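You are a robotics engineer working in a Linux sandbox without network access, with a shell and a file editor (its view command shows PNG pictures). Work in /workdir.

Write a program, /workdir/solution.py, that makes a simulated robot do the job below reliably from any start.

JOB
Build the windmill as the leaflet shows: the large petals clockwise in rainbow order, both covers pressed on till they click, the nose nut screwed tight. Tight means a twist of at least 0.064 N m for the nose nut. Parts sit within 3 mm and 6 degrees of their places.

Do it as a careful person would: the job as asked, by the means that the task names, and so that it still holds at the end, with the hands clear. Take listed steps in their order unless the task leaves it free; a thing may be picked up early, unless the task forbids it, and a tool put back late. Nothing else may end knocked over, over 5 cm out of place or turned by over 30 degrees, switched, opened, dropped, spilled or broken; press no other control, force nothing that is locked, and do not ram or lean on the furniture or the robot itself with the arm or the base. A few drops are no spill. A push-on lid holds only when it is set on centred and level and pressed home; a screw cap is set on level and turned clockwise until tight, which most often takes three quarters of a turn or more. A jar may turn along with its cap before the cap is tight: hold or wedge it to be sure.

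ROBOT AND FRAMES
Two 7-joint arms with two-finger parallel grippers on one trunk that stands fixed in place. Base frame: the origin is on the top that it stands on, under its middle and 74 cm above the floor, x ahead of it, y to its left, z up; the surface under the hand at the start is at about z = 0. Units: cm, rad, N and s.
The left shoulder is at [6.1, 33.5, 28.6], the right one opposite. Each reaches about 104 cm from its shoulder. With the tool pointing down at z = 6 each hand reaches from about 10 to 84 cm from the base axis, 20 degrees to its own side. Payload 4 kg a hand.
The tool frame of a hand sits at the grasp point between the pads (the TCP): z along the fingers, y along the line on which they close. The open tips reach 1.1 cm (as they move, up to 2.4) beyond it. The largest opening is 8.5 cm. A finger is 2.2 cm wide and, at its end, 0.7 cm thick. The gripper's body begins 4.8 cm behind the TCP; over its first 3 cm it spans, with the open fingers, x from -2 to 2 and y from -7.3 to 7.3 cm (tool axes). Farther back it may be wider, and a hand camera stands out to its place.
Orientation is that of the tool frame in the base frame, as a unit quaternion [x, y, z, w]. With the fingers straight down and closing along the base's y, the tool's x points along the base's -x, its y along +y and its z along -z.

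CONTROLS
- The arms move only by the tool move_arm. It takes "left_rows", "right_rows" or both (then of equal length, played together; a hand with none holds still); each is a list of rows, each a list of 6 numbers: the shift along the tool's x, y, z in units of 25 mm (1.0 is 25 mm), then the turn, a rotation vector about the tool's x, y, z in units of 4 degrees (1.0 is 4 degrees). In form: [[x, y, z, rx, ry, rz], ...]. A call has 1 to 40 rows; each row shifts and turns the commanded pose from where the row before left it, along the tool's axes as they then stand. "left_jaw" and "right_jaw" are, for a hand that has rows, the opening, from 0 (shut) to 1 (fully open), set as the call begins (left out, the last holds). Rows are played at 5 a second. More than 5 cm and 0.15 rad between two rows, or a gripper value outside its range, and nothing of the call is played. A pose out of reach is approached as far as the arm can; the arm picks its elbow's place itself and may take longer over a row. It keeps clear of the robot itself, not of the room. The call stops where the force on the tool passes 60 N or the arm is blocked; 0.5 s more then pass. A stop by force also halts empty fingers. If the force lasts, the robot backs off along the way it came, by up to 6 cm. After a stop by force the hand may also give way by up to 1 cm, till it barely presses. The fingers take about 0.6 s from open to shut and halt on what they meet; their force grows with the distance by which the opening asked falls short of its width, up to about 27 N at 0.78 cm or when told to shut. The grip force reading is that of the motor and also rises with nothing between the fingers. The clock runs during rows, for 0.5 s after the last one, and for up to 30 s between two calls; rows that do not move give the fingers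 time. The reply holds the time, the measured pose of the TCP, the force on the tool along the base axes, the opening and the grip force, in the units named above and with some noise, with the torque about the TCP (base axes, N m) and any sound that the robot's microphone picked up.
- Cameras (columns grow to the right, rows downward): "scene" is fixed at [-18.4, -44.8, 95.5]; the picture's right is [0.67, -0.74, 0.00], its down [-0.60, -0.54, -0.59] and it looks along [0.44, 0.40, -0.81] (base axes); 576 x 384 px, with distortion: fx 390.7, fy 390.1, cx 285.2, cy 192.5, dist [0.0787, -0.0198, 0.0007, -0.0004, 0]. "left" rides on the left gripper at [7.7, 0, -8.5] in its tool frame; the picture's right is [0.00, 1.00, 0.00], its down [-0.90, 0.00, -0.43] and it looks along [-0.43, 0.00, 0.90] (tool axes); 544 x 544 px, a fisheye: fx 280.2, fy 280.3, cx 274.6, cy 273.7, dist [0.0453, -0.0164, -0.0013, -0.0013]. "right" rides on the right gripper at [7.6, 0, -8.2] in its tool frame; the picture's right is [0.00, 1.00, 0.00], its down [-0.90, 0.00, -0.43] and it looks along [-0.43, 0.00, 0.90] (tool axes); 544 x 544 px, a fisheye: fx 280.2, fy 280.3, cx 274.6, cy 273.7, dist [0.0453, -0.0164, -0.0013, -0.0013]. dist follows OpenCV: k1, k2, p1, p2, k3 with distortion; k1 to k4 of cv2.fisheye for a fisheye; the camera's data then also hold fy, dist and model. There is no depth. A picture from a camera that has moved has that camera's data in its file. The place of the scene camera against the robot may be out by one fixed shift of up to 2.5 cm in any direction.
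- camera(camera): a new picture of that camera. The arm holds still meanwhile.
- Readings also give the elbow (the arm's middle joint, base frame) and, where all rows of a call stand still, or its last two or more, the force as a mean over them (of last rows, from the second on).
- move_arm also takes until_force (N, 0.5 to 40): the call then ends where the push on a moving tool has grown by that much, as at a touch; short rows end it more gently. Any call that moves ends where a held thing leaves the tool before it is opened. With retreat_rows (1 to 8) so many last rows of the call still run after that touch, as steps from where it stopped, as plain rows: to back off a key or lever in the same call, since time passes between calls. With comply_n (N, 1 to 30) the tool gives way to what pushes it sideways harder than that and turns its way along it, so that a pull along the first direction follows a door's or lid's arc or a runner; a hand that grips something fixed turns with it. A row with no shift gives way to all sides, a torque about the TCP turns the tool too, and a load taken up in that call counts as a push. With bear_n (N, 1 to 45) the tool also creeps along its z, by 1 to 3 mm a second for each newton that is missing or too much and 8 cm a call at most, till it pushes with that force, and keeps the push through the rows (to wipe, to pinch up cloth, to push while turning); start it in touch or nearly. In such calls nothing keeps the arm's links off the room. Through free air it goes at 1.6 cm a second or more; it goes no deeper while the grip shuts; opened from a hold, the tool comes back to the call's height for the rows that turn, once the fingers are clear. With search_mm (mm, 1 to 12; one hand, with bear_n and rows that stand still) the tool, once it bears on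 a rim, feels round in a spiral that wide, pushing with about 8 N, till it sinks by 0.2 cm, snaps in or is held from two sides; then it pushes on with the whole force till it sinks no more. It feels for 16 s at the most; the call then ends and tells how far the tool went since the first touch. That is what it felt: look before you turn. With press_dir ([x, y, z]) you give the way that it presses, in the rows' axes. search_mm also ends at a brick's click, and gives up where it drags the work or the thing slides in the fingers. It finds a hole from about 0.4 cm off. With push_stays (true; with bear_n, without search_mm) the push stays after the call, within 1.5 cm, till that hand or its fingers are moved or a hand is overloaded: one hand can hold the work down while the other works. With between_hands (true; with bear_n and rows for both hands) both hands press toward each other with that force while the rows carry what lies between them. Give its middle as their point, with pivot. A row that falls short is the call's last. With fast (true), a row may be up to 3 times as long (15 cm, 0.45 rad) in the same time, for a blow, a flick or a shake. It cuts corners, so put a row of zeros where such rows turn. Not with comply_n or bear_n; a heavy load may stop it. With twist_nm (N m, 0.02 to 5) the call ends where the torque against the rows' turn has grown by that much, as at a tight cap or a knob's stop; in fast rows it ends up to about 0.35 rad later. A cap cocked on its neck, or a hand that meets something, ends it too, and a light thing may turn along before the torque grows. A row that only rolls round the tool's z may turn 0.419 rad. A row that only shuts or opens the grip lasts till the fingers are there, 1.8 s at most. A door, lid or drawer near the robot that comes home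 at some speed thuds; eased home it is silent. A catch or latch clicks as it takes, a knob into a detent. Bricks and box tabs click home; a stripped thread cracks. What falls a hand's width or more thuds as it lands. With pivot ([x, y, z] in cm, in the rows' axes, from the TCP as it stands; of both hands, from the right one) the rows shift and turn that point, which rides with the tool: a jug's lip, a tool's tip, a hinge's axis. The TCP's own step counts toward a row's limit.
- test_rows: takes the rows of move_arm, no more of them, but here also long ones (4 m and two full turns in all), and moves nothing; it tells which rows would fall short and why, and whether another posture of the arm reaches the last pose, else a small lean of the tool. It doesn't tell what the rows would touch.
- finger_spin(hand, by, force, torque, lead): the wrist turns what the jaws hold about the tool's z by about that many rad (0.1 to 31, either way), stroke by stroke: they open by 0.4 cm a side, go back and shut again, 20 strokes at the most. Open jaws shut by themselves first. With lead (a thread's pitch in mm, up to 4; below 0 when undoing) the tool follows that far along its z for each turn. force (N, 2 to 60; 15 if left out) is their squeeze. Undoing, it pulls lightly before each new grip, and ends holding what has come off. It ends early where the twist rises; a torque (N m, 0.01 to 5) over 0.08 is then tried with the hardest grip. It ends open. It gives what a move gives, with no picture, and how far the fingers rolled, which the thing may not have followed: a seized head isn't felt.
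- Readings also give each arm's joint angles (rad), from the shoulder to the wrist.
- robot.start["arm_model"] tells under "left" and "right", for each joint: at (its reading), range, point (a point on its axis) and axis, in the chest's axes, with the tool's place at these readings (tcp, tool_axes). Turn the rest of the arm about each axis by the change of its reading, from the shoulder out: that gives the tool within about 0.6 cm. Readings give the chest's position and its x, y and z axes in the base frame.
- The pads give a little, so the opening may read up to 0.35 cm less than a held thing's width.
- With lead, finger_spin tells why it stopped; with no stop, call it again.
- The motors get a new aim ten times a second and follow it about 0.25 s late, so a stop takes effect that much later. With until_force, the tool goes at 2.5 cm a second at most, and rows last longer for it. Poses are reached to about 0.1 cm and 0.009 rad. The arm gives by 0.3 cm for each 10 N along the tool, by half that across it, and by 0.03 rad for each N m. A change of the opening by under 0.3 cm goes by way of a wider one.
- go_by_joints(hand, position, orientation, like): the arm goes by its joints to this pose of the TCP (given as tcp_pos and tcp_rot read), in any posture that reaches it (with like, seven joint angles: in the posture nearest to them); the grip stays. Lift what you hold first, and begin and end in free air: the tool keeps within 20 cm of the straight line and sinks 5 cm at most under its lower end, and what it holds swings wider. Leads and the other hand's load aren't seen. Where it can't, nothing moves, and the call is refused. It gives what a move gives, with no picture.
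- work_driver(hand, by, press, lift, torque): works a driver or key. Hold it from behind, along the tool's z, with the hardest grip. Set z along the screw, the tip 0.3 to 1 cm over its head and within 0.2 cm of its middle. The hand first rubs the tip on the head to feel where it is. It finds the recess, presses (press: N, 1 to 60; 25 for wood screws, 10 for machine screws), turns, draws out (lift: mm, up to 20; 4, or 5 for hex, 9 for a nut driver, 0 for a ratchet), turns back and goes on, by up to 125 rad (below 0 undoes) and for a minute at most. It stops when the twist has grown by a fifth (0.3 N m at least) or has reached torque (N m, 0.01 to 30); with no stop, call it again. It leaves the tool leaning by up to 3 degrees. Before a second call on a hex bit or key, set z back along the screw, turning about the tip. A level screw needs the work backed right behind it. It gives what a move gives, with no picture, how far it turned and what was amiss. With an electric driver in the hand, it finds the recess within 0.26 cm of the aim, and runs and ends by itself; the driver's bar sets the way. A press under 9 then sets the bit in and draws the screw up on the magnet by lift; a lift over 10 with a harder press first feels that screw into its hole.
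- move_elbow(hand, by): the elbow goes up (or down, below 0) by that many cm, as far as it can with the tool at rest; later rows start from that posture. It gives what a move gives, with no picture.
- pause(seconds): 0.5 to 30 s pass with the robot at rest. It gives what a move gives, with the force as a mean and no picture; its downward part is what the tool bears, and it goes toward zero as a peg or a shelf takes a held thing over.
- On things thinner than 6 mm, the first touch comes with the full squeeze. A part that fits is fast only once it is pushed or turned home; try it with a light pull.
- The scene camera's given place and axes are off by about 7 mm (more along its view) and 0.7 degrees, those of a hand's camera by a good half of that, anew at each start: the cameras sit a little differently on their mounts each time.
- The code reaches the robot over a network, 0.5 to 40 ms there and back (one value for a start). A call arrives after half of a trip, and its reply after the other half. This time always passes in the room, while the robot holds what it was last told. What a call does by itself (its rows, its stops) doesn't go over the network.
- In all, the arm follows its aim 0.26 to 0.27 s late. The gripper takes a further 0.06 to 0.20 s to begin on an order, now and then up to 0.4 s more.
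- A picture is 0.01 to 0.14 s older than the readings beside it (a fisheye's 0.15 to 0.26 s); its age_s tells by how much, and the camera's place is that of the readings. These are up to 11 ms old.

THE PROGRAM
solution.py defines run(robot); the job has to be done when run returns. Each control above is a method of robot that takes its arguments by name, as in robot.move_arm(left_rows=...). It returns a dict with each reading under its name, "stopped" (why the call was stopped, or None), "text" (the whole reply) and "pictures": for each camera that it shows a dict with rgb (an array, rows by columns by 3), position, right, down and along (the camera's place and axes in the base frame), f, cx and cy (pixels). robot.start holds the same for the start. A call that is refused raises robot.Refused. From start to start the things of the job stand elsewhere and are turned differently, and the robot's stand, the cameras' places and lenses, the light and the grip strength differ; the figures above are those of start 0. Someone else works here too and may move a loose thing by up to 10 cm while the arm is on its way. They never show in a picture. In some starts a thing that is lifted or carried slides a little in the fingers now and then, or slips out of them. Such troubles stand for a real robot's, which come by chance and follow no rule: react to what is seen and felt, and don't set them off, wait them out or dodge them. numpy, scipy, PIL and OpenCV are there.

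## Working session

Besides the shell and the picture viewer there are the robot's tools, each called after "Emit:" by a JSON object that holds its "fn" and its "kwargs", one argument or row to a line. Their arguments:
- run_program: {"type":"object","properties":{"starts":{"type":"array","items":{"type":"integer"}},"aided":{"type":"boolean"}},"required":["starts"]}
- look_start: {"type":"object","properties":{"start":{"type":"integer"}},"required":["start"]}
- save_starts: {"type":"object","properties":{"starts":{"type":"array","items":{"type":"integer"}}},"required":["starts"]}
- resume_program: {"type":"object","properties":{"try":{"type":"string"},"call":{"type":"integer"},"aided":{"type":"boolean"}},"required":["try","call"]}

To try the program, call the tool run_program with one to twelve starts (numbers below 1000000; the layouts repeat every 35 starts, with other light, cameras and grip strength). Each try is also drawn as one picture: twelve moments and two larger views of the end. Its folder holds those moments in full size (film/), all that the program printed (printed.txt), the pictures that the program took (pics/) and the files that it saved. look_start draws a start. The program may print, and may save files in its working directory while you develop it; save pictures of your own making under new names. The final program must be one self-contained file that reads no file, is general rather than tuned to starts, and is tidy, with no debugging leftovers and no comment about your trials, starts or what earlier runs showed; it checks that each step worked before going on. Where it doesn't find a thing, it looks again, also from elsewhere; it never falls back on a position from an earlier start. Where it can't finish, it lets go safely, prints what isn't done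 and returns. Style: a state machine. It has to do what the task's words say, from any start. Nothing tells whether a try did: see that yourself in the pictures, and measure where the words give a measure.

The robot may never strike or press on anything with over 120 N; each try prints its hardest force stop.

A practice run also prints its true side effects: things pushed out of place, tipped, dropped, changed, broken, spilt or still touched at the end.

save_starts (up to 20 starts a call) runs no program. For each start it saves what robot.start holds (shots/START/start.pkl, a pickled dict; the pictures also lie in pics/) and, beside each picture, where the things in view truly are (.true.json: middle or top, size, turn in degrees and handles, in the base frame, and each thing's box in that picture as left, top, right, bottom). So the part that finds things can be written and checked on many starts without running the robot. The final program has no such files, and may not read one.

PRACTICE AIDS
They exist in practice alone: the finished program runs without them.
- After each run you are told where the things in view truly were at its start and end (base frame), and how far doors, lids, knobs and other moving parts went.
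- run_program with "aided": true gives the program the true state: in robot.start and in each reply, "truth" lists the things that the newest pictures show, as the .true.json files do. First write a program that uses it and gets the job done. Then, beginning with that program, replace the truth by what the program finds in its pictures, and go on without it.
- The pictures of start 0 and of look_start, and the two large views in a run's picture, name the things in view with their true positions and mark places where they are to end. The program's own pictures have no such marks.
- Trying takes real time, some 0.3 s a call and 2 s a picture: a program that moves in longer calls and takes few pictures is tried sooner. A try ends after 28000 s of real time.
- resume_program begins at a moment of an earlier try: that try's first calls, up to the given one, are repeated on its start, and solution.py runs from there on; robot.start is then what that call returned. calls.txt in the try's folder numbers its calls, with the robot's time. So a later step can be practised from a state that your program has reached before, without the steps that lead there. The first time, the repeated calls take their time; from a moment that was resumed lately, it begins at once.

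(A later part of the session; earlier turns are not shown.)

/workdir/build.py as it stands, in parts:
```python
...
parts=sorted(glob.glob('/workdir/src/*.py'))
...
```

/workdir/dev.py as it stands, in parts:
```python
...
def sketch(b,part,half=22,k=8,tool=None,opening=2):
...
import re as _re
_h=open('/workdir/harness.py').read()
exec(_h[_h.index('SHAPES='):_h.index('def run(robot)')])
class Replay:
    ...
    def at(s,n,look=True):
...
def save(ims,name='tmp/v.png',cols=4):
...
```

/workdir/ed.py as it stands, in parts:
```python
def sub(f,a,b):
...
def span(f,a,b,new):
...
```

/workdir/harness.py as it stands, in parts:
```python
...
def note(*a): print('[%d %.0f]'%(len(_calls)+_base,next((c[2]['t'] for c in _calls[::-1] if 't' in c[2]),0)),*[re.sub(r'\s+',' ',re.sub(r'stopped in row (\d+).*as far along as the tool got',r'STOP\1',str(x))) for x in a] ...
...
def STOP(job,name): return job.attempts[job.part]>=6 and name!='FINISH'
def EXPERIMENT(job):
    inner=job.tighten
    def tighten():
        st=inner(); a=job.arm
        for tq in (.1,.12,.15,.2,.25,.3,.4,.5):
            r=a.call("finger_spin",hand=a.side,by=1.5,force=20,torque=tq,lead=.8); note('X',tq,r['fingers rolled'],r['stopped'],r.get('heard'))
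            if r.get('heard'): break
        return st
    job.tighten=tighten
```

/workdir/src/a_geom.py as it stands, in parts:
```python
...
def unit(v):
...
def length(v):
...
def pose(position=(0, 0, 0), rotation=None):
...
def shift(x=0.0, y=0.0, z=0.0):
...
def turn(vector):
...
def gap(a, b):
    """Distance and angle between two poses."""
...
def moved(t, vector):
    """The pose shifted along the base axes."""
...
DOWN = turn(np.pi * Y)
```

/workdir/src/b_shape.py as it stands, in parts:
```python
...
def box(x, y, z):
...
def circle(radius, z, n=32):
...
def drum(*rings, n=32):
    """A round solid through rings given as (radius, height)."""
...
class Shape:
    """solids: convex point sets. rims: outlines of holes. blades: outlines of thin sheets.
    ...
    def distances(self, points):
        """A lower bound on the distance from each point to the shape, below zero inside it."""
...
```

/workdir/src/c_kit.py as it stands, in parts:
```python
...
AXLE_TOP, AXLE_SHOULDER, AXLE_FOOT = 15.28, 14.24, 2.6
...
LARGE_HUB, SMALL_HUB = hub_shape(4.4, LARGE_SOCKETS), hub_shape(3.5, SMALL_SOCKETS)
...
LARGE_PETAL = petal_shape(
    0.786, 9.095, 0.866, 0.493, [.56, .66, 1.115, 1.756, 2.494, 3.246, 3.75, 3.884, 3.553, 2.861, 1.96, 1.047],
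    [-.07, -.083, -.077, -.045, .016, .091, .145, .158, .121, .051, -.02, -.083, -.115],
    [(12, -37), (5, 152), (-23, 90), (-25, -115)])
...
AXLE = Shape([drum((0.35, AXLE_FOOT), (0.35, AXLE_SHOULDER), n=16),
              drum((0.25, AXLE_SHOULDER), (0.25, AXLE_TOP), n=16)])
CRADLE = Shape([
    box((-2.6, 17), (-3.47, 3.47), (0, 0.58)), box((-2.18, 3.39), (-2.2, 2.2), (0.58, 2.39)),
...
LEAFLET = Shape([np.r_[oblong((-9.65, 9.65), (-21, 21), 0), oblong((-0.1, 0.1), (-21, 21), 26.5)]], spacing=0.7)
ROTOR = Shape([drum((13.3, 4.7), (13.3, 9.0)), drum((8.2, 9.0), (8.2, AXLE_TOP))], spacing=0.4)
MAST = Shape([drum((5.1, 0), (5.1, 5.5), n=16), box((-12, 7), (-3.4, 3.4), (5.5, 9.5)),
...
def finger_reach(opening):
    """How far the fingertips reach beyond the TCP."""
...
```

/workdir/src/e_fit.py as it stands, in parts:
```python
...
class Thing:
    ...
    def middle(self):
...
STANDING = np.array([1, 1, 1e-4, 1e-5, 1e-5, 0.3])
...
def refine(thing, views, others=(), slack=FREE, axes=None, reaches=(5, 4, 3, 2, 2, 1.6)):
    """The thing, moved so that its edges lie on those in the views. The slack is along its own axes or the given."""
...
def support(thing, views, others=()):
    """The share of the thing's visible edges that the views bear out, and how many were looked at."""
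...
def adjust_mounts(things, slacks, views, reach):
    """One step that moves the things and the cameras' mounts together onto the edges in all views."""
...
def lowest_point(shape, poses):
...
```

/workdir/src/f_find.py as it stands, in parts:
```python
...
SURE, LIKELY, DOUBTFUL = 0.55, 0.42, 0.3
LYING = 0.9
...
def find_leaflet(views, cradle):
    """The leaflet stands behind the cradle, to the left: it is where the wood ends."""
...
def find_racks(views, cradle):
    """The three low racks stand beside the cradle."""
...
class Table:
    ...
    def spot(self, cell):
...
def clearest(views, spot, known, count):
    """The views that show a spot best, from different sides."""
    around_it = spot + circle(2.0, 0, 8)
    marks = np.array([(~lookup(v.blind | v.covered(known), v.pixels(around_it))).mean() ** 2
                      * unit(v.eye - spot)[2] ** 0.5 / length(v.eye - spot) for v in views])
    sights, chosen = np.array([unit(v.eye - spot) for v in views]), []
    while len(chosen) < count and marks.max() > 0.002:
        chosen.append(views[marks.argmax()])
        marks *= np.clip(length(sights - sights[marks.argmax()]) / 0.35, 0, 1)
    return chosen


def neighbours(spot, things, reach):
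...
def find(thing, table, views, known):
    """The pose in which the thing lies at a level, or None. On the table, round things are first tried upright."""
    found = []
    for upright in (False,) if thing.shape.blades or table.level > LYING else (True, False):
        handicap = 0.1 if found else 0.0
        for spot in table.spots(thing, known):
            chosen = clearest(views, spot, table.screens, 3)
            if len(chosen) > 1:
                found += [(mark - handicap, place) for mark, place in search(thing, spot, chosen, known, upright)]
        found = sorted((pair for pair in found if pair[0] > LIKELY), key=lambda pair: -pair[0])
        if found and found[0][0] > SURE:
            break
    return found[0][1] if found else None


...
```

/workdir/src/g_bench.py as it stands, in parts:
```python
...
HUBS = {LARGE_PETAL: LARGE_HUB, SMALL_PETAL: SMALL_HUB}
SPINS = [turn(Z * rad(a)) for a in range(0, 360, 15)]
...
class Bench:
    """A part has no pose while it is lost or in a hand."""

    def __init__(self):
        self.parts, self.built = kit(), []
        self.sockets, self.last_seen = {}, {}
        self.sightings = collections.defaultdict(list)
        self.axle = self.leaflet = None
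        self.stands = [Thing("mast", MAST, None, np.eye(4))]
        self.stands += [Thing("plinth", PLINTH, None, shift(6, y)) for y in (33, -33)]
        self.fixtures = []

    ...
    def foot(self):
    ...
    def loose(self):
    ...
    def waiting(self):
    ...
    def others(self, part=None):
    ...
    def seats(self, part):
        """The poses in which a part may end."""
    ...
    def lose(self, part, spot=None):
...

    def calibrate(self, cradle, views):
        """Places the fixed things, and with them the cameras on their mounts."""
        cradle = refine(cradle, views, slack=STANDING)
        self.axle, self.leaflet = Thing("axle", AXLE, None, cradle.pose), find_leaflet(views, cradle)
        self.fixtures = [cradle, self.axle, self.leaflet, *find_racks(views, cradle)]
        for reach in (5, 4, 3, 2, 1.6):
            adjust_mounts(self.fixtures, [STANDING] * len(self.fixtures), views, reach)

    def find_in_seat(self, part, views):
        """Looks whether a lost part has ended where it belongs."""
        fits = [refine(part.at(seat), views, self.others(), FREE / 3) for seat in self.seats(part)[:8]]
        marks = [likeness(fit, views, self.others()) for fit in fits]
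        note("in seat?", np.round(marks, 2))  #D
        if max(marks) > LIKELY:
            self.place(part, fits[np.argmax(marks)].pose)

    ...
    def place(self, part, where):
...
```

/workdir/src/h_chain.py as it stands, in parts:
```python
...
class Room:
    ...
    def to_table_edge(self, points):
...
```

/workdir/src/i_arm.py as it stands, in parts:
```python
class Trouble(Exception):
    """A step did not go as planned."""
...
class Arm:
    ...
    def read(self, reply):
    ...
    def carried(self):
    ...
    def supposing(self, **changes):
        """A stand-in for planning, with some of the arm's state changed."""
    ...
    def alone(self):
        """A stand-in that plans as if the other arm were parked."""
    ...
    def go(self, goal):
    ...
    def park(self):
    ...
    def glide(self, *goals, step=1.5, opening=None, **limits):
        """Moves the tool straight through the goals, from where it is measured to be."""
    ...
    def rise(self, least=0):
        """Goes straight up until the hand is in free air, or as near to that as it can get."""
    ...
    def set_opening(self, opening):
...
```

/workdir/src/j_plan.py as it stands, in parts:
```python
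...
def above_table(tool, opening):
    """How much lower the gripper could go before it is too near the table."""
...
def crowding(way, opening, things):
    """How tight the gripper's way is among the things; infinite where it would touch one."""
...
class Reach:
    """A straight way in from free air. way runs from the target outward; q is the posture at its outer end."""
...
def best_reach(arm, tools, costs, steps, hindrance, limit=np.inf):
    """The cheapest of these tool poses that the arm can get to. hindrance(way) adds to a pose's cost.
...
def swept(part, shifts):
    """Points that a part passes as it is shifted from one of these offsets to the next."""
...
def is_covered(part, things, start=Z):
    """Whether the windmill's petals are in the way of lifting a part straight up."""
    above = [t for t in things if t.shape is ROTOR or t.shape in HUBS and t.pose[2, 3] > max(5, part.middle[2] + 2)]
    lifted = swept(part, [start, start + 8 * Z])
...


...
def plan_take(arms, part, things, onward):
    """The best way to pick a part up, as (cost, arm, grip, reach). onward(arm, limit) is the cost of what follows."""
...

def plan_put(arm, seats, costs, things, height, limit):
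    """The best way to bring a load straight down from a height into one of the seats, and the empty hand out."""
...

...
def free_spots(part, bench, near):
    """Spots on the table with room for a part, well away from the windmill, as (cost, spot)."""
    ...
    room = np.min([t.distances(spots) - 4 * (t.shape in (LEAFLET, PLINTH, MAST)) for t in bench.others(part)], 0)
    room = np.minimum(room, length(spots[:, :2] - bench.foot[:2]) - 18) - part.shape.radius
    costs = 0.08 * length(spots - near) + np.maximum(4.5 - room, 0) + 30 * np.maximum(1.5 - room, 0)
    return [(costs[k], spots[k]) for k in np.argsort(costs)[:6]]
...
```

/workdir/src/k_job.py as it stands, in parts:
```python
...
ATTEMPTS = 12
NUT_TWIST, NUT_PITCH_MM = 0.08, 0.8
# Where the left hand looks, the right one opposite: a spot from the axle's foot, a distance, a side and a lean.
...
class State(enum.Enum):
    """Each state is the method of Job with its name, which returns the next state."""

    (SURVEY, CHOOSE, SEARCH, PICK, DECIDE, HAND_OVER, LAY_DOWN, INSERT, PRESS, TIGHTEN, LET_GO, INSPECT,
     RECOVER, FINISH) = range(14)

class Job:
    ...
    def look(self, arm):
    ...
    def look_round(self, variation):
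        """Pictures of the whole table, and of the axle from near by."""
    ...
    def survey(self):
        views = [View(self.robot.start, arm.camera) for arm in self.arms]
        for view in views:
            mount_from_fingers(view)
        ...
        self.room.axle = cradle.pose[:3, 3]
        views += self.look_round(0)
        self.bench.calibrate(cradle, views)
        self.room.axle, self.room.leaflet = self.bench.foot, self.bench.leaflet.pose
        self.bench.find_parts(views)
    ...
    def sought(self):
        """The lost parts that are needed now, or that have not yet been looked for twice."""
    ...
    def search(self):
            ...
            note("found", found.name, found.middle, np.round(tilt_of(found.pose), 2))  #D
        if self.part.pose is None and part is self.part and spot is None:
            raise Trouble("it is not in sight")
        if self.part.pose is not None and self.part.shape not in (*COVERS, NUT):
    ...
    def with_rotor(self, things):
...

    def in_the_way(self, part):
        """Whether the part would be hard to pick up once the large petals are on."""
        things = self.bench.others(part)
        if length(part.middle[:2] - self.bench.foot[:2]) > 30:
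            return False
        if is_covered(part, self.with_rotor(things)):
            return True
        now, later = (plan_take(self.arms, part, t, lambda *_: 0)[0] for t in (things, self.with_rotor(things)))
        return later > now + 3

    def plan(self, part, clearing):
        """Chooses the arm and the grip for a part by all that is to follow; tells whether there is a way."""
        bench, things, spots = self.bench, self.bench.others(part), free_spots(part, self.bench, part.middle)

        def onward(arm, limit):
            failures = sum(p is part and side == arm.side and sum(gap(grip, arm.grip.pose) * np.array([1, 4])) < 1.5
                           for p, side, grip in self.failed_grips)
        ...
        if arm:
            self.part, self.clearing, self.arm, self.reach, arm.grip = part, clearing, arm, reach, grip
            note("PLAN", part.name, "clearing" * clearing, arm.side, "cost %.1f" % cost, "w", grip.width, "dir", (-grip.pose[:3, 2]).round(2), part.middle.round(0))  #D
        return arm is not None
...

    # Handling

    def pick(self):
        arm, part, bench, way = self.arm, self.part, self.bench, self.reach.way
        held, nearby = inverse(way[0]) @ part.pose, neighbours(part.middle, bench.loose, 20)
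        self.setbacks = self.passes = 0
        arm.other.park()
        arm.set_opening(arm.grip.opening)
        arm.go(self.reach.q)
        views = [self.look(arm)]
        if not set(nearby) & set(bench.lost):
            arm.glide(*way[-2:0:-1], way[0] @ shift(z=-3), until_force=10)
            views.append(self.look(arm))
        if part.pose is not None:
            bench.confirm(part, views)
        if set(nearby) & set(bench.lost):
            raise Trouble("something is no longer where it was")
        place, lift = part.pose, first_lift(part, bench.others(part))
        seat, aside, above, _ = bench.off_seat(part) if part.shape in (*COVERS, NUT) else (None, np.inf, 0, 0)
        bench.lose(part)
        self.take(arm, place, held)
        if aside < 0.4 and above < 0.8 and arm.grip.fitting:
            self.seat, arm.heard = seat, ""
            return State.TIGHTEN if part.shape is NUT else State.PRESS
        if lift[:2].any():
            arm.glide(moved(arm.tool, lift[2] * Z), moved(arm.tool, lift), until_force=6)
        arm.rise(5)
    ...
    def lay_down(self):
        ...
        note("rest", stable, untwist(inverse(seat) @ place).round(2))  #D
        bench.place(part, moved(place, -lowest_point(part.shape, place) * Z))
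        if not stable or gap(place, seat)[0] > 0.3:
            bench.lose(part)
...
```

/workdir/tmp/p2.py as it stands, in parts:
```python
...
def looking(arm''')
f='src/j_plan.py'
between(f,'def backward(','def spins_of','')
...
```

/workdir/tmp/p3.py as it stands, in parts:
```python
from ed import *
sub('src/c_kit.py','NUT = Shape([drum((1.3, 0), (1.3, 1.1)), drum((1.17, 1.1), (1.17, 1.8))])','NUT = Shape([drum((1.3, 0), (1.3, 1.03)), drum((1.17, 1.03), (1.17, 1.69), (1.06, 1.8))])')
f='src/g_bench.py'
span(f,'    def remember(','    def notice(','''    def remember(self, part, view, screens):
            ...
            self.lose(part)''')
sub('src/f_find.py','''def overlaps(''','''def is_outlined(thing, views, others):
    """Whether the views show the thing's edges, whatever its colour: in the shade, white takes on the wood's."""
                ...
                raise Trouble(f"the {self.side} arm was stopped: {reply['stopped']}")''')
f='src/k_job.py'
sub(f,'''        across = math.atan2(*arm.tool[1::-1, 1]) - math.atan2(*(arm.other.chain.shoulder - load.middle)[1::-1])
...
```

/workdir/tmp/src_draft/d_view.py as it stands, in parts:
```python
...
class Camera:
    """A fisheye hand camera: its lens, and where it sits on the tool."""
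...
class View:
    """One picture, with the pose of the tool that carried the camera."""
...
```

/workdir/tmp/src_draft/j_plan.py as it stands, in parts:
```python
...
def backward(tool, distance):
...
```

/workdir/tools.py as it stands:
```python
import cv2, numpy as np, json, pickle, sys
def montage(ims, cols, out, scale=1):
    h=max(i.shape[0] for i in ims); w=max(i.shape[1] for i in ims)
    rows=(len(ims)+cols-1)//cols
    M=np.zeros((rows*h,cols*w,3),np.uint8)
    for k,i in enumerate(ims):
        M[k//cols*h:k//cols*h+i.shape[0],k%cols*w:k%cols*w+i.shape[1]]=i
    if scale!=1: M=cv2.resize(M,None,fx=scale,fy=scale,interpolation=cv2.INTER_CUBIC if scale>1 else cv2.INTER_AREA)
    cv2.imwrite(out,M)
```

```bash
cd /workdir && cat > tmp/p1.py <<'EOF'
from ed import *
span('harness.py','def EXPERIMENT(job):',None,'def EXPERIMENT(job): pass\n')
sub('src/k_job.py','NUT_TWIST, NUT_PITCH_MM = 0.08, 0.8','NUT_TWIST, NUT_PITCH_MM = 0.13, 0.8')
# calibration
sub('src/c_kit.py','CRADLE = Shape([','BLOCK = Shape([box((-1.2, 2.3), (-1.2, 1.2), (2.4, AXLE_FOOT))], spacing=0.1)\nCRADLE = Shape([')
span('src/g_bench.py','    def calibrate(','    def find_in_seat','''    def calibrate(self, cradle, views):
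        """Places the fixed things, and with them the cameras on their mounts. Tells whether the axle bears it out."""
        block = Thing("block", BLOCK, GREEN, cradle.pose)
        for reach in np.geomspace(20, 4, 10):
            adjust_mounts([block], [STANDING], views, reach)
        cradle = refine(cradle.at(block.pose), views, slack=STANDING)
        self.axle, self.leaflet = Thing("axle", AXLE, None, cradle.pose), find_leaflet(views, cradle)
        self.fixtures = [cradle, self.axle, self.leaflet, *find_racks(views, cradle)]
        for reach in np.geomspace(5, 1.6, 10):
            adjust_mounts(self.fixtures, [STANDING] * len(self.fixtures), views, reach)
        note("axle", self.foot, support(self.axle, views, [cradle]))  #D
        return support(self.axle, views, [cradle])[0] > 0.62

''')
sub('src/k_job.py','''        views = [View(self.robot.start, arm.camera) for arm in self.arms]
''','''        """Finds the cradle, then looks all over the table for the parts."""
        for arm in self.arms:
            arm.camera = Camera(self.robot.start, arm.side)
        views = [View(self.robot.start, arm.camera) for arm in self.arms]
''')
sub('src/k_job.py','''        views += self.look_round(0)
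        self.bench.calibrate(cradle, views)
''','''        views += self.look_round(0.3 if self.attempts[None] else 0)
        if not self.bench.calibrate(cradle, views) and self.attempts[None] < 3:
            self.bench = Bench()
            raise Trouble("the pictures do not agree on where the axle is")
''')
# shunned spots
sub('src/g_bench.py','''    """A part has no pose while it is lost or in a hand."""''','''    """A part has no pose while it is lost or in a hand. Spots where something unseen may lie are shunned."""''')
sub('src/g_bench.py','self.sockets, self.last_seen = {}, {}','self.sockets, self.last_seen, self.shunned = {}, {}, []')
sub('src/j_plan.py','''    room = np.minimum(room, length(spots[:, :2] - bench.foot[:2]) - 18) - part.shape.radius
''','''    keep_off = [(bench.foot, 18)] + [(spot, 4) for spot in bench.shunned]
    room = np.min([room] + [length(spots[:, :2] - spot[:2]) - by for spot, by in keep_off], 0) - part.shape.radius
''')
sub('src/k_job.py','''        if self.part.pose is None and part is self.part and spot is None:
''','''        if part.pose is None and spot is not None:
            bench.shunned.append(spot)
        if self.part.pose is None and part is self.part and spot is None:
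''')
sub('src/k_job.py','''        bench.place(part, moved(place, -lowest_point(part.shape, place) * Z))
''','''        if gap(place, seat)[0] > 0.5 and self.setbacks < 2:
            bench.shunned.append(arm.carried.middle)
            raise Trouble("it has met something above the table")
        bench.place(part, moved(place, -lowest_point(part.shape, place) * Z))
''')
sub('src/f_find.py','''        found = sorted((pair for pair in found if pair[0] > LIKELY), key=lambda pair: -pair[0])''','''        found = sorted((pair for pair in found if pair[0] > enough), key=lambda pair: -pair[0])''')
sub('src/f_find.py','''    found = []
    for upright in (False,) if thing.shape.blades or table.level > LYING else (True, False):''','''    found, raised = [], table.level > LYING
    enough = LIKELY + 0.08 * raised
    for upright in (False,) if thing.shape.blades or raised else (True, False):''')
sub('src/f_find.py','* unit(v.eye - spot)[2] ** 0.5 /','* max(unit(v.eye - spot)[2], 0) ** 0.5 /')
# clearing before the hub
sub('src/j_plan.py','''    """Whether the windmill's petals are in the way of lifting a part straight up."""
    above = [t for t in things if t.shape is ROTOR or t.shape in HUBS and t.pose[2, 3] > max(5, part.middle[2] + 2)]''','''    """Whether the windmill is in the way of lifting a part straight up."""
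    above = [t for t in things if t.shape is ROTOR or t.pose[2, 3] > max(3.5, part.middle[2] + 2)]''')
sub('src/c_kit.py','''ROTOR = Shape([drum((13.3, 4.7), (13.3, 9.0)), drum((8.2, 9.0), (8.2, AXLE_TOP))], spacing=0.4)''','''ROTOR = Shape([drum((4.4, 4.0), (4.4, 4.7)), drum((13.3, 4.7), (13.3, 9.0)), drum((8.2, 9.0), (8.2, AXLE_TOP))],
              spacing=0.4)''')
span('src/k_job.py','    def in_the_way(','    def plan(','''    def in_the_way(self, part):
        """Whether the windmill will have made the part hard to pick up by the time that its turn comes."""
        bench, now = self.bench, self.bench.others(part)
        if length(part.middle[:2] - bench.foot[:2]) > 30:
            return False
        hub, first_petal = bench.parts[1:3]
        later = now + [hub.at(bench.seats(hub)[0])] if part is first_petal else self.with_rotor(now)
        if is_covered(part, later):
            return True
        costs = [plan_take(self.arms, part, things, lambda *_: 0)[0] for things in (now, later)]
        return costs[1] > costs[0] + 3

''')
span('src/k_job.py','    def plan(','        def onward','''    def plan(self, part, clearing):
        """Chooses the arm and the grip for a part by all that is to follow, and gives the state that comes next."""
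        bench, things, spots = self.bench, self.bench.others(part), free_spots(part, self.bench, part.middle)
        self.part, self.clearing = part, clearing

''')
span('src/k_job.py','        if arm:\n            self.part, self.clearing, self.arm','    # Handling','''        if not arm:
            return State.SHOVE
        self.arm, self.reach, arm.grip = arm, reach, grip
        note("PLAN", part.name, "clearing" * clearing, arm.side, "cost %.1f" % cost, "w", grip.width, "dir", (-grip.pose[:3, 2]).round(2), part.middle.round(0))  #D
        return State.PICK

    def choose(self):
        """The next part in the leaflet's order, after any that the large hub and its petals would shut in."""
        bench = self.bench
        if not bench.waiting:
            return State.FINISH
        self.part = bench.waiting[0]
        if self.sought():
            return State.SEARCH
        for part in bench.loose[1:] if self.part.shape in (LARGE_HUB, LARGE_PETAL) else ():
            if part not in self.clear_of_rotor and self.attempts[part] < 4 and self.in_the_way(part):
                return self.plan(part, clearing=True)
            self.clear_of_rotor.add(part)
        return self.plan(self.part, clearing=False)

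''')
sub('src/k_job.py','''    # Handling

''','''    # Handling

    def shove(self):
        """Pushes a part that no grip reaches along the table, into the open."""
        part, bench = self.part, self.bench
        arm, reach, push = plan_shove(self.arms, part, bench.others(part))
        if not arm:
            bench.lose(part)
            raise Trouble("there is no way to pick it up")
        note("shove", part.name, arm.side, reach.cost, push, reach.way[0][:3, 3])  #D
        arm.other.park()
        arm.set_opening(0)
        arm.go(reach.q)
        self.look(arm)
        if part.pose is None:
            raise Trouble("it is no longer where it was")
        bench.lose(part, part.middle + push)
        if arm.glide(*reach.way[-2::-1], step=0.7, until_force=4)["stopped"]:
            raise Trouble("the fingers met something on their way in")
        arm.glide(moved(reach.way[0], push), step=0.4, until_force=8)
        arm.glide(moved(arm.tool, 0.5 * Z - unit(push)), until_force=8)
        arm.rise(5)
        self.attempts[part] += 1
        return State.CHOOSE if self.attempts[part] < ATTEMPTS else State.FINISH

''')
sub('src/k_job.py','''    (SURVEY, CHOOSE, SEARCH, PICK, DECIDE, HAND_OVER, LAY_DOWN, INSERT, PRESS, TIGHTEN, LET_GO, INSPECT,
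     RECOVER, FINISH) = range(14)''','''    (SURVEY, CHOOSE, SEARCH, SHOVE, PICK, DECIDE, HAND_OVER, LAY_DOWN, INSERT, PRESS, TIGHTEN, LET_GO, INSPECT,
     RECOVER, FINISH) = range(15)''')
sub('src/j_plan.py','def plan_put(','''def free_pushes(part, things):
    """The shifts along the table that a part has room for, each with the spot behind it where the fingertips start."""
    offsets = (part.cloud - part.middle) * [1, 1, 0]
    for push in np.r_[circle(4, 0, 12), circle(8, 0, 12)] if lowest_point(part.shape, part.pose) < 1 else ():
        passed, ahead = swept(part, [0 * Z, push]), unit(push)
        if all(t.distances(passed).min() > -0.15 for t in neighbours(part.middle, things, part.shape.radius + 9)):
            behind = (offsets @ ahead)[length(np.cross(offsets, ahead)) < 1.8].min() - 1.9
            yield push + 1.2 * ahead, part.middle + behind * ahead


def plan_shove(arms, part, things):
    """The best way to push a part with shut fingers to where it can be picked up, as (arm, reach, push)."""
    best = (None, Reach(np.inf), None)
    for (push, start), arm in itertools.product(free_pushes(part, things), arms):
        tips = [shift(*start[:2]) @ spin @ turn(Y * lean) @ DOWN for spin in SPINS[::2] for lean in (0, -0.35, 0.35)]
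        tools = [t @ shift(z=-finger_reach(0)) for t in tips]
        tools = [moved(t, (0.08 - above_table(t, 0)) * Z) for t in tools]

        def hindrance(way):
            return crowding(way, 0, things + [part]) + crowding([way[0], moved(way[0], push)], 0, things)

        reach = best_reach(arm.alone.supposing(opening=0), tools, [3 * (1 + t[2, 2]) for t in tools],
                           lambda t: (backward(t, 8), push), hindrance, best[1].cost)
        if reach.way and arm.room.to_table_edge(part.middle + push) > part.shape.radius + 2:
            reach.cost += min(plan_take(arms, part.at(moved(part.pose, push)), things, lambda *_: 0)[0], 20)
            best = min(best, (arm, reach, push), key=lambda plan: plan[1].cost)
    return best


def plan_put(''')
EOF
PYTHONPATH=. python3 tmp/p1.py && python3 build.py harness.py && cat tmp/t12.py summ.py
```

```text
2613 lines
exec(open('/workdir/dev.py').read())
def why(job,part,things=None):
    things=things or job.bench.others(part); lift=first_lift(part,things); print('lift',lift)
    for g in grips(part):
        t=part.pose@g.pose
        if min(above_table(t,g.opening),above_table(t,g.width))<=0 or not suits(part,t,g): continue
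        way=[t,moved(t,backward(t,8))]; cr=crowding(way,g.opening,things)
        up=crowding([moved(t,o) for o in (0*Z,lift[2]*Z,lift,lift+6*Z)],g.width,things)
        who=[x.name for x in things if not np.isfinite(crowding(way,g.opening,[x]))]
        print(g.width,g.fitting,'%.1f'%g.cost,(-t[:3,2]).round(2),'cr %.1f up %.1f'%(cr,up),who,[(round(a.alone.supposing(opening=g.opening).postures([t])[1].min(),1),round(plan_pick(a.alone,part,g,things,lift,np.inf).cost,1)) for a in job.arms] if np.isfinite(cr) else '')
if len(sys.argv)>1:
    rp=Replay(sys.argv[1]); job=rp.at(int(sys.argv[2]),False); why(job,job.bench.parts[int(sys.argv[3])])
import sys,re,glob
def odd(l):
    w=l.split()[2:]
    if not w: return False
    k=w[0]
    if k in('TROUBLE','refused','found','stop','real','Traceback','in','LAY_DOWN','CRACK','X'): return k!='in' and k!='LAY_DOWN'
    if k=='!': return 'heard: snap' not in l
    if k=='gate': return 'STOP' in l
    if k=='thread': return True
    if k=='press': return not l.rstrip().endswith('snap') or float(w[1])>10
    if k=='rest': return 'False' in l
    if k=='confirm': return float(w[1])<.45
    if k=='find_hold': v=[float(x) for x in re.findall(r'-?\d+\.\d*',l.split(']',1)[1])]; return v[0]<.45 or max(map(abs,v[1:]))>.15
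    if k=='hub': return w[1]=='not' or float(w[1])<.42 or abs(float(w[2]))>.08
    if k=='seated?': v=[float(x) for x in re.findall(r'-?\d+\.\d*',l.split(']',1)[1])]; return v[0]<.5 or max(map(abs,v[1:3]))>.25 or v[3]>.4
    if k=='spin': return 'twist' not in l and 'None' not in l
    if k=='PLAN': return float(l.split('cost')[1].split()[0])>17
    return False
for f in sys.argv[1:]:
    for d in sorted(glob.glob(f'/workdir/runs/{f}*'),key=lambda d:(d.split('start')[0],int(d.split('start')[1]))):
        print('==',d.split('/')[-1]); part='';last=None
        for l in open(d+'/notes.txt'):
            l=l.rstrip()
            if ' PLAN ' in l: part=' '.join(l.split('PLAN ')[1].split('cost')[0].split())
            try: o=odd(l)
            except Exception: o=True
            if o:
                key=re.sub(r'[\d.]+','',l)
                if key==last and ' ! ' in l: continue
                last=key
                print(re.sub(r'^\[(\d+) \d+\]',r'\1',l)[:150 if 'Traceback' not in l else 2000],'<%s>'%part if part and 'real' not in l else ''); part=''
```

```bash
cd /workdir && cat > tmp/t13.py <<'EOF'
exec(open('/workdir/dev.py').read())
rp=Replay('015_start3'); job=rp.at(190,False); b=job.bench; part=b.parts[2]
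t=time.time(); arm,reach,push=plan_shove(job.arms,part,b.others(part)); print(time.time()-t,arm and arm.side,reach.cost,push,reach.way and reach.way[0])
save([sketch(b,part,tool=reach.way[0],opening=0), sketch(b,part.at(moved(part.pose,push)),tool=moved(reach.way[0],push),opening=0)])
EOF
python3 tmp/t13.py
```

```text
8.839875936508179 left 5.644098459364903 [5.2 0.  0. ] [[-0.     1.    -0.    10.201]
 [ 0.939  0.    -0.343 48.045]
 [-0.343 -0.    -0.939  2.784]
 [ 0.     0.     0.     1.   ]]
```

View /workdir/tmp/v.png

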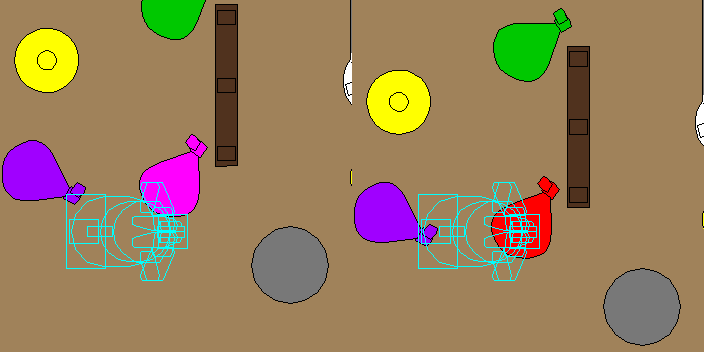

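Emit:
{"fn": "run_program", "kwargs": {
  "starts": [3,9,13,2,6,10]
}}

```text
start 3: the program ran to its end; ended at 384 s after 203 calls; force stops 0; side effects: mill nose is still touched; picture: runs/016_start3/film.png
truly, at the start (base frame, cm): axle collar middle [28.0, 50.0, 0.7], turned -120.0 degrees; large hub middle [14.9, 66.9, 2.0], turned -6.0 degrees; large petal middle [17.1, 47.3, 1.2], turned 145.0 degrees; large petal middle [4.1, 13.5, 1.2], turned -57.0 degrees; large petal middle [19.1, 22.5, 1.2], turned -166.0 degrees; large petal middle [39.1, 46.7, 1.2], turned 125.0 degrees; large petal middle [27.6, -1.3, 1.6], turned 12.0 degrees; large petal middle [28.9, 33.4, 1.2], turned -8.0 degrees; small hub middle [29.7, -23.9, 2.0], turned -46.0 degrees; small petal middle [54.0, -3.5, 1.4], turned 90.0 degrees; small petal middle [49.6, -12.9, 1.4], turned 7.0 degrees; small petal middle [38.1, 8.8, 1.4], turned 179.0 degrees; large hub cover middle [31.6, 63.5, 0.8], turned -144.0 degrees; small hub cover middle [8.6, -15.7, 0.8], turned -152.0 degrees; nose nut middle [33.2, 15.4, 0.9], turned 17.0 degrees; leaflet middle [58.1, 47.6, 13.3], turned -90.0 degrees
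truly, at the end (base frame, cm): axle collar middle [28.9, 22.0, 3.3], turned -156.0 degrees; large hub middle [14.9, 66.9, 2.0], turned -6.0 degrees; large petal middle [17.1, 47.3, 1.2], turned 145.0 degrees; large petal middle [4.1, 13.5, 1.2], turned -57.0 degrees; large petal middle [55.8, 10.0, 1.2], turned 149.0 degrees; large petal middle [39.1, 46.7, 1.2], turned 125.0 degrees; large petal middle [27.6, -1.3, 1.6], turned 12.0 degrees; large petal middle [44.0, -29.1, 1.2], turned 90.0 degrees; small hub middle [29.7, -23.9, 2.0], turned -46.0 degrees; small petal middle [54.0, -3.5, 1.4], turned 90.0 degrees; small petal middle [49.6, -12.9, 1.4], turned 7.0 degrees; small petal middle [38.0, -14.0, 1.4], turned 120.0 degrees; large hub cover middle [31.6, 63.5, 0.8], turned -144.0 degrees; small hub cover middle [8.6, -15.7, 0.8], turned -152.0 degrees; nose nut middle [33.3, 15.4, 19.7], turned 17.0 degrees; windmill stick middle [42.1, 22.0, 8.0], turned -90.0 degrees
collar: something is no longer where it was
nose nut: the right arm has no free way
nose nut: the right arm has no free way
nose nut: the right arm has no free way
nose nut: the right arm has no free way

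start 9: the program ran to its end; ended at 1875 s after 970 calls; force stops 0; side effects: none; picture: runs/016_start9/film.png
truly, at the start (base frame, cm): axle collar middle [8.2, -25.0, 0.7], turned 115.0 degrees; large hub middle [33.3, 16.7, 2.0], turned 109.0 degrees; large petal middle [44.1, 1.6, 1.2], turned 164.0 degrees; large petal middle [45.5, -61.3, 1.2], turned -54.0 degrees; large petal middle [20.8, -41.1, 1.2], turned -150.0 degrees; large petal middle [35.9, -13.9, 1.2], turned 103.0 degrees; large petal middle [14.1, -9.1, 1.2], turned 167.0 degrees; large petal middle [27.5, 0.0, 1.4], turned 159.0 degrees; small hub middle [21.4, -73.8, 2.0], turned 159.0 degrees; small petal middle [40.8, -38.7, 1.0], turned 42.0 degrees; small petal middle [62.8, -48.3, 1.4], turned -40.0 degrees; small petal middle [58.2, -30.8, 1.4], turned -28.0 degrees; large hub cover middle [46.2, 23.9, 0.8], turned -11.0 degrees; small hub cover middle [37.6, -30.9, 0.8], turned -77.0 degrees; nose nut middle [28.4, -61.5, 0.9], turned -89.0 degrees; leaflet middle [64.2, 6.6, 13.3], turned -93.0 degrees
truly, at the end (base frame, cm): large hub middle [34.0, -23.0, 6.0], turned 106.0 degrees; large petal middle [26.4, -21.0, 6.4], turned 166.0 degrees; large petal middle [31.9, -15.5, 6.4], turned 106.0 degrees; large petal middle [39.5, -17.5, 6.4], turned 46.0 degrees; large petal middle [41.5, -25.0, 6.4], turned -14.0 degrees; large petal middle [36.0, -30.6, 6.4], turned -74.0 degrees; large petal middle [28.5, -28.6, 6.4], turned -134.0 degrees; small hub middle [34.0, -23.0, 11.1], turned -59.0 degrees; small petal middle [36.3, -18.8, 11.1], turned 61.0 degrees; small petal middle [29.2, -23.2, 11.1], turned -179.0 degrees; small petal middle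 [36.5, -27.1, 11.1], turned -59.0 degrees; large hub cover middle [34.0, -23.0, 8.3], turned -95.0 degrees; small hub cover middle [34.0, -23.0, 13.4], turned -63.0 degrees; nose nut middle [34.0, -23.0, 15.2], turned -13.0 degrees
large cover: something is no longer where it was
small petal 3: the fingers did not close on it as they should
small petal 3: the fingers did not close on it as they should
small petal 3: the fingers did not close on it as they should
The windmill is built.

start 13: the program ran to its end; ended at 1642 s after 812 calls; force stops 0; side effects: none; picture: runs/016_start13/film.png
truly, at the start (base frame, cm): axle collar middle [25.6, 17.0, 0.7], turned -143.0 degrees; large hub middle [11.8, 17.8, 2.0], turned 117.0 degrees; large petal middle [30.2, 31.7, 1.2], turned 164.0 degrees; large petal middle [57.4, -22.9, 1.2], turned -85.0 degrees; large petal middle [44.7, -5.5, 1.5], turned -99.0 degrees; large petal middle [43.5, 39.4, 1.2], turned -90.0 degrees; large petal middle [29.4, -13.9, 1.9], turned 105.0 degrees; large petal middle [13.2, 43.9, 1.2], turned -1.0 degrees; small hub middle [18.4, -31.7, 2.0], turned -106.0 degrees; small petal middle [35.6, -4.8, 1.4], turned 9.0 degrees; small petal middle [31.8, 16.8, 1.4], turned -71.0 degrees; small petal middle [22.5, 3.5, 1.4], turned -164.0 degrees; large hub cover middle [30.6, 44.5, 0.8], turned 10.0 degrees; small hub cover middle [31.6, -31.4, 0.8], turned 84.0 degrees; nose nut middle [43.0, 15.2, 0.9], turned 122.0 degrees; windmill stick middle [47.1, 7.0, 8.0], turned -90.0 degrees
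truly, at the end (base frame, cm): large hub middle [34.0, 7.0, 6.0], turned 106.0 degrees; large petal middle [28.4, 1.6, 6.4], turned -134.0 degrees; large petal middle [26.4, 9.1, 6.4], turned 166.0 degrees; large petal middle [32.0, 14.6, 6.4], turned 106.0 degrees; large petal middle [39.5, 12.6, 6.4], turned 46.0 degrees; large petal middle [41.5, 5.0, 6.4], turned -14.0 degrees; large petal middle [36.0, -0.5, 6.4], turned -74.0 degrees; small hub middle [34.0, 7.0, 11.1], turned -71.0 degrees; small petal middle [37.1, 10.7, 11.1], turned 49.0 degrees; small petal middle [29.3, 8.0, 11.1], turned 169.0 degrees; small petal middle [35.5, 2.5, 11.1], turned -71.0 degrees; large hub cover middle [34.0, 7.0, 8.3], turned 55.0 degrees; small hub cover middle [34.0, 7.0, 13.4], turned 99.0 degrees; nose nut middle [34.0, 7.0, 15.2], turned 105.0 degrees
yellow petal: the fingers did not close on it as they should
The windmill is built.

start 2: the program ran to its end; ended at 1995 s after 990 calls; force stops 0; side effects: none; picture: runs/016_start2/film.png
truly, at the start (base frame, cm): axle collar middle [29.9, 22.9, 0.7], turned -13.0 degrees; large hub middle [20.6, 29.6, 2.0], turned 165.0 degrees; large petal middle [23.3, -6.0, 1.2], turned -83.0 degrees; large petal middle [16.5, -61.2, 1.2], turned 9.0 degrees; large petal middle [41.9, -36.6, 2.9], turned -90.0 degrees; large petal middle [45.2, 2.6, 1.4], turned 54.0 degrees; large petal middle [33.4, -36.6, 2.9], turned -90.0 degrees; large petal middle [40.9, 22.6, 1.2], turned 108.0 degrees; small hub middle [45.0, -57.5, 2.0], turned 34.0 degrees; small petal middle [68.1, -27.2, 1.4], turned -4.0 degrees; small petal middle [36.3, -22.8, 1.4], turned -157.0 degrees; small petal middle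 [58.7, -22.9, 1.4], turned -17.0 degrees; large hub cover middle [43.3, 37.0, 0.8], turned -155.0 degrees; small hub cover middle [25.7, -49.3, 0.8], turned -168.0 degrees; nose nut middle [15.0, -14.5, 0.9], turned 37.0 degrees; leaflet middle [64.4, 12.5, 13.3], turned -92.0 degrees
truly, at the end (base frame, cm): large hub middle [47.3, -7.0, 2.1], turned -97.0 degrees; large petal middle [38.5, -20.7, 1.2], turned -28.0 degrees; large petal middle [31.9, -24.1, 1.2], turned -104.0 degrees; large petal middle [23.8, -14.1, 1.2], turned -151.0 degrees; large petal middle [27.7, -6.4, 1.2], turned 165.0 degrees; large petal middle [38.0, -3.5, 1.2], turned 97.0 degrees; large petal middle [42.6, -14.2, 1.9], turned -65.0 degrees; small hub middle [34.0, -13.0, 7.5], turned 105.0 degrees; small petal middle [37.3, 4.7, 1.8], turned -43.0 degrees; small petal middle [39.4, -15.4, 2.8], turned -101.0 degrees; small petal middle [22.7, -18.6, 1.4], turned 43.0 degrees; large hub cover middle [34.0, -13.0, 4.7], turned 62.0 degrees; small hub cover middle [34.0, -13.0, 9.8], turned -171.0 degrees; nose nut middle [34.0, -13.0, 15.2], turned 53.0 degrees
red petal: it does not go down into its seat
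large cover: it is down in its seat, but no click was heard
small cover: it has slipped out of the fingers
The windmill is built.

start 6: the program ran to its end; ended at 1462 s after 746 calls; force stops 0; side effects: none; picture: runs/016_start6/film.png
truly, at the start (base frame, cm): axle collar middle [18.0, 24.6, 0.7], turned 147.0 degrees; large hub middle [27.7, 33.8, 2.0], turned -139.0 degrees; large petal middle [30.8, 13.4, 1.4], turned -81.0 degrees; large petal middle [33.9, -40.5, 1.2], turned -8.0 degrees; large petal middle [7.2, -17.0, 1.2], turned 160.0 degrees; large petal middle [42.7, 16.1, 2.4], turned 98.0 degrees; large petal middle [47.0, -29.5, 1.5], turned -13.0 degrees; large petal middle [19.8, 4.1, 1.2], turned -125.0 degrees; small hub middle [20.8, -40.6, 2.0], turned -97.0 degrees; small petal middle [25.1, -12.4, 1.4], turned -51.0 degrees; small petal middle [57.6, -31.6, 1.4], turned -46.0 degrees; small petal middle [54.3, -39.0, 1.4], turned 26.0 degrees; large hub cover middle [42.6, 35.0, 0.8], turned -47.0 degrees; small hub cover middle [15.3, -51.2, 0.8], turned -175.0 degrees; nose nut middle [39.7, 5.4, 0.9], turned 114.0 degrees; leaflet middle [62.2, 24.0, 13.3], turned -88.0 degrees
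truly, at the end (base frame, cm): large hub middle [34.0, -3.1, 6.0], turned -106.0 degrees; large petal middle [39.3, -8.8, 6.4], turned -46.0 degrees; large petal middle [31.6, -10.5, 6.4], turned -106.0 degrees; large petal middle [26.4, -4.8, 6.4], turned -166.0 degrees; large petal middle [28.7, 2.7, 6.4], turned 134.0 degrees; large petal middle [36.3, 4.4, 6.4], turned 74.0 degrees; large petal middle [41.6, -1.4, 6.4], turned 14.0 degrees; small hub middle [34.0, -3.1, 11.1], turned -123.0 degrees; small petal middle [38.8, -3.2, 11.1], turned -3.0 degrees; small petal middle [31.7, 1.2, 11.1], turned 117.0 degrees; small petal middle [31.4, -7.1, 11.1], turned -123.0 degrees; large hub cover middle [34.0, -3.1, 8.3], turned -78.0 degrees; small hub cover middle [34.0, -3.1, 13.4], turned 12.0 degrees; nose nut middle [34.0, -3.0, 15.2], turned 152.0 degrees
The windmill is built.

start 10: the program ran to its end; ended at 1450 s after 719 calls; force stops 0; side effects: none; picture: runs/016_start10/film.png
truly, at the start (base frame, cm): axle collar middle [27.6, 4.4, 0.7], turned -42.0 degrees; large hub middle [25.4, 37.9, 2.0], turned -179.0 degrees; large petal middle [45.1, 7.0, 1.2], turned 15.0 degrees; large petal middle [20.6, -32.5, 1.2], turned -21.0 degrees; large petal middle [41.9, -26.6, 2.9], turned -90.0 degrees; large petal middle [29.0, 20.9, 1.6], turned -80.0 degrees; large petal middle [33.4, -26.6, 2.9], turned -90.0 degrees; large petal middle [10.5, 13.8, 1.2], turned -52.0 degrees; small hub middle [51.6, -42.0, 2.0], turned 159.0 degrees; small petal middle [35.3, -14.0, 1.4], turned -137.0 degrees; small petal middle [24.4, -10.9, 1.4], turned -174.0 degrees; small petal middle [17.3, -11.4, 1.4], turned 30.0 degrees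; large hub cover middle [42.9, 45.9, 0.8], turned -28.0 degrees; small hub cover middle [59.3, -16.7, 0.8], turned 128.0 degrees; nose nut middle [26.6, -48.1, 0.9], turned 32.0 degrees; leaflet middle [64.8, 24.4, 13.3], turned -90.0 degrees
truly, at the end (base frame, cm): large hub middle [34.0, -3.1, 6.0], turned -177.0 degrees; large petal middle [38.2, -9.7, 6.4], turned -57.0 degrees; large petal middle [30.4, -10.0, 6.4], turned -117.0 degrees; large petal middle [26.2, -3.4, 6.4], turned -177.0 degrees; large petal middle [29.8, 3.5, 6.4], turned 123.0 degrees; large petal middle [37.6, 3.9, 6.4], turned 63.0 degrees; large petal middle [41.8, -2.7, 6.4], turned 3.0 degrees; small hub middle [34.0, -3.1, 11.1], turned -137.0 degrees; small petal middle [32.9, 1.6, 11.1], turned 103.0 degrees; small petal middle [38.6, -4.5, 11.1], turned -17.0 degrees; small petal middle [30.5, -6.4, 11.1], turned -137.0 degrees; large hub cover middle [34.0, -3.1, 8.3], turned -129.0 degrees; small hub cover middle [34.0, -3.1, 13.4], turned 143.0 degrees; nose nut middle [34.0, -3.0, 15.2], turned 63.0 degrees
The windmill is built.
```

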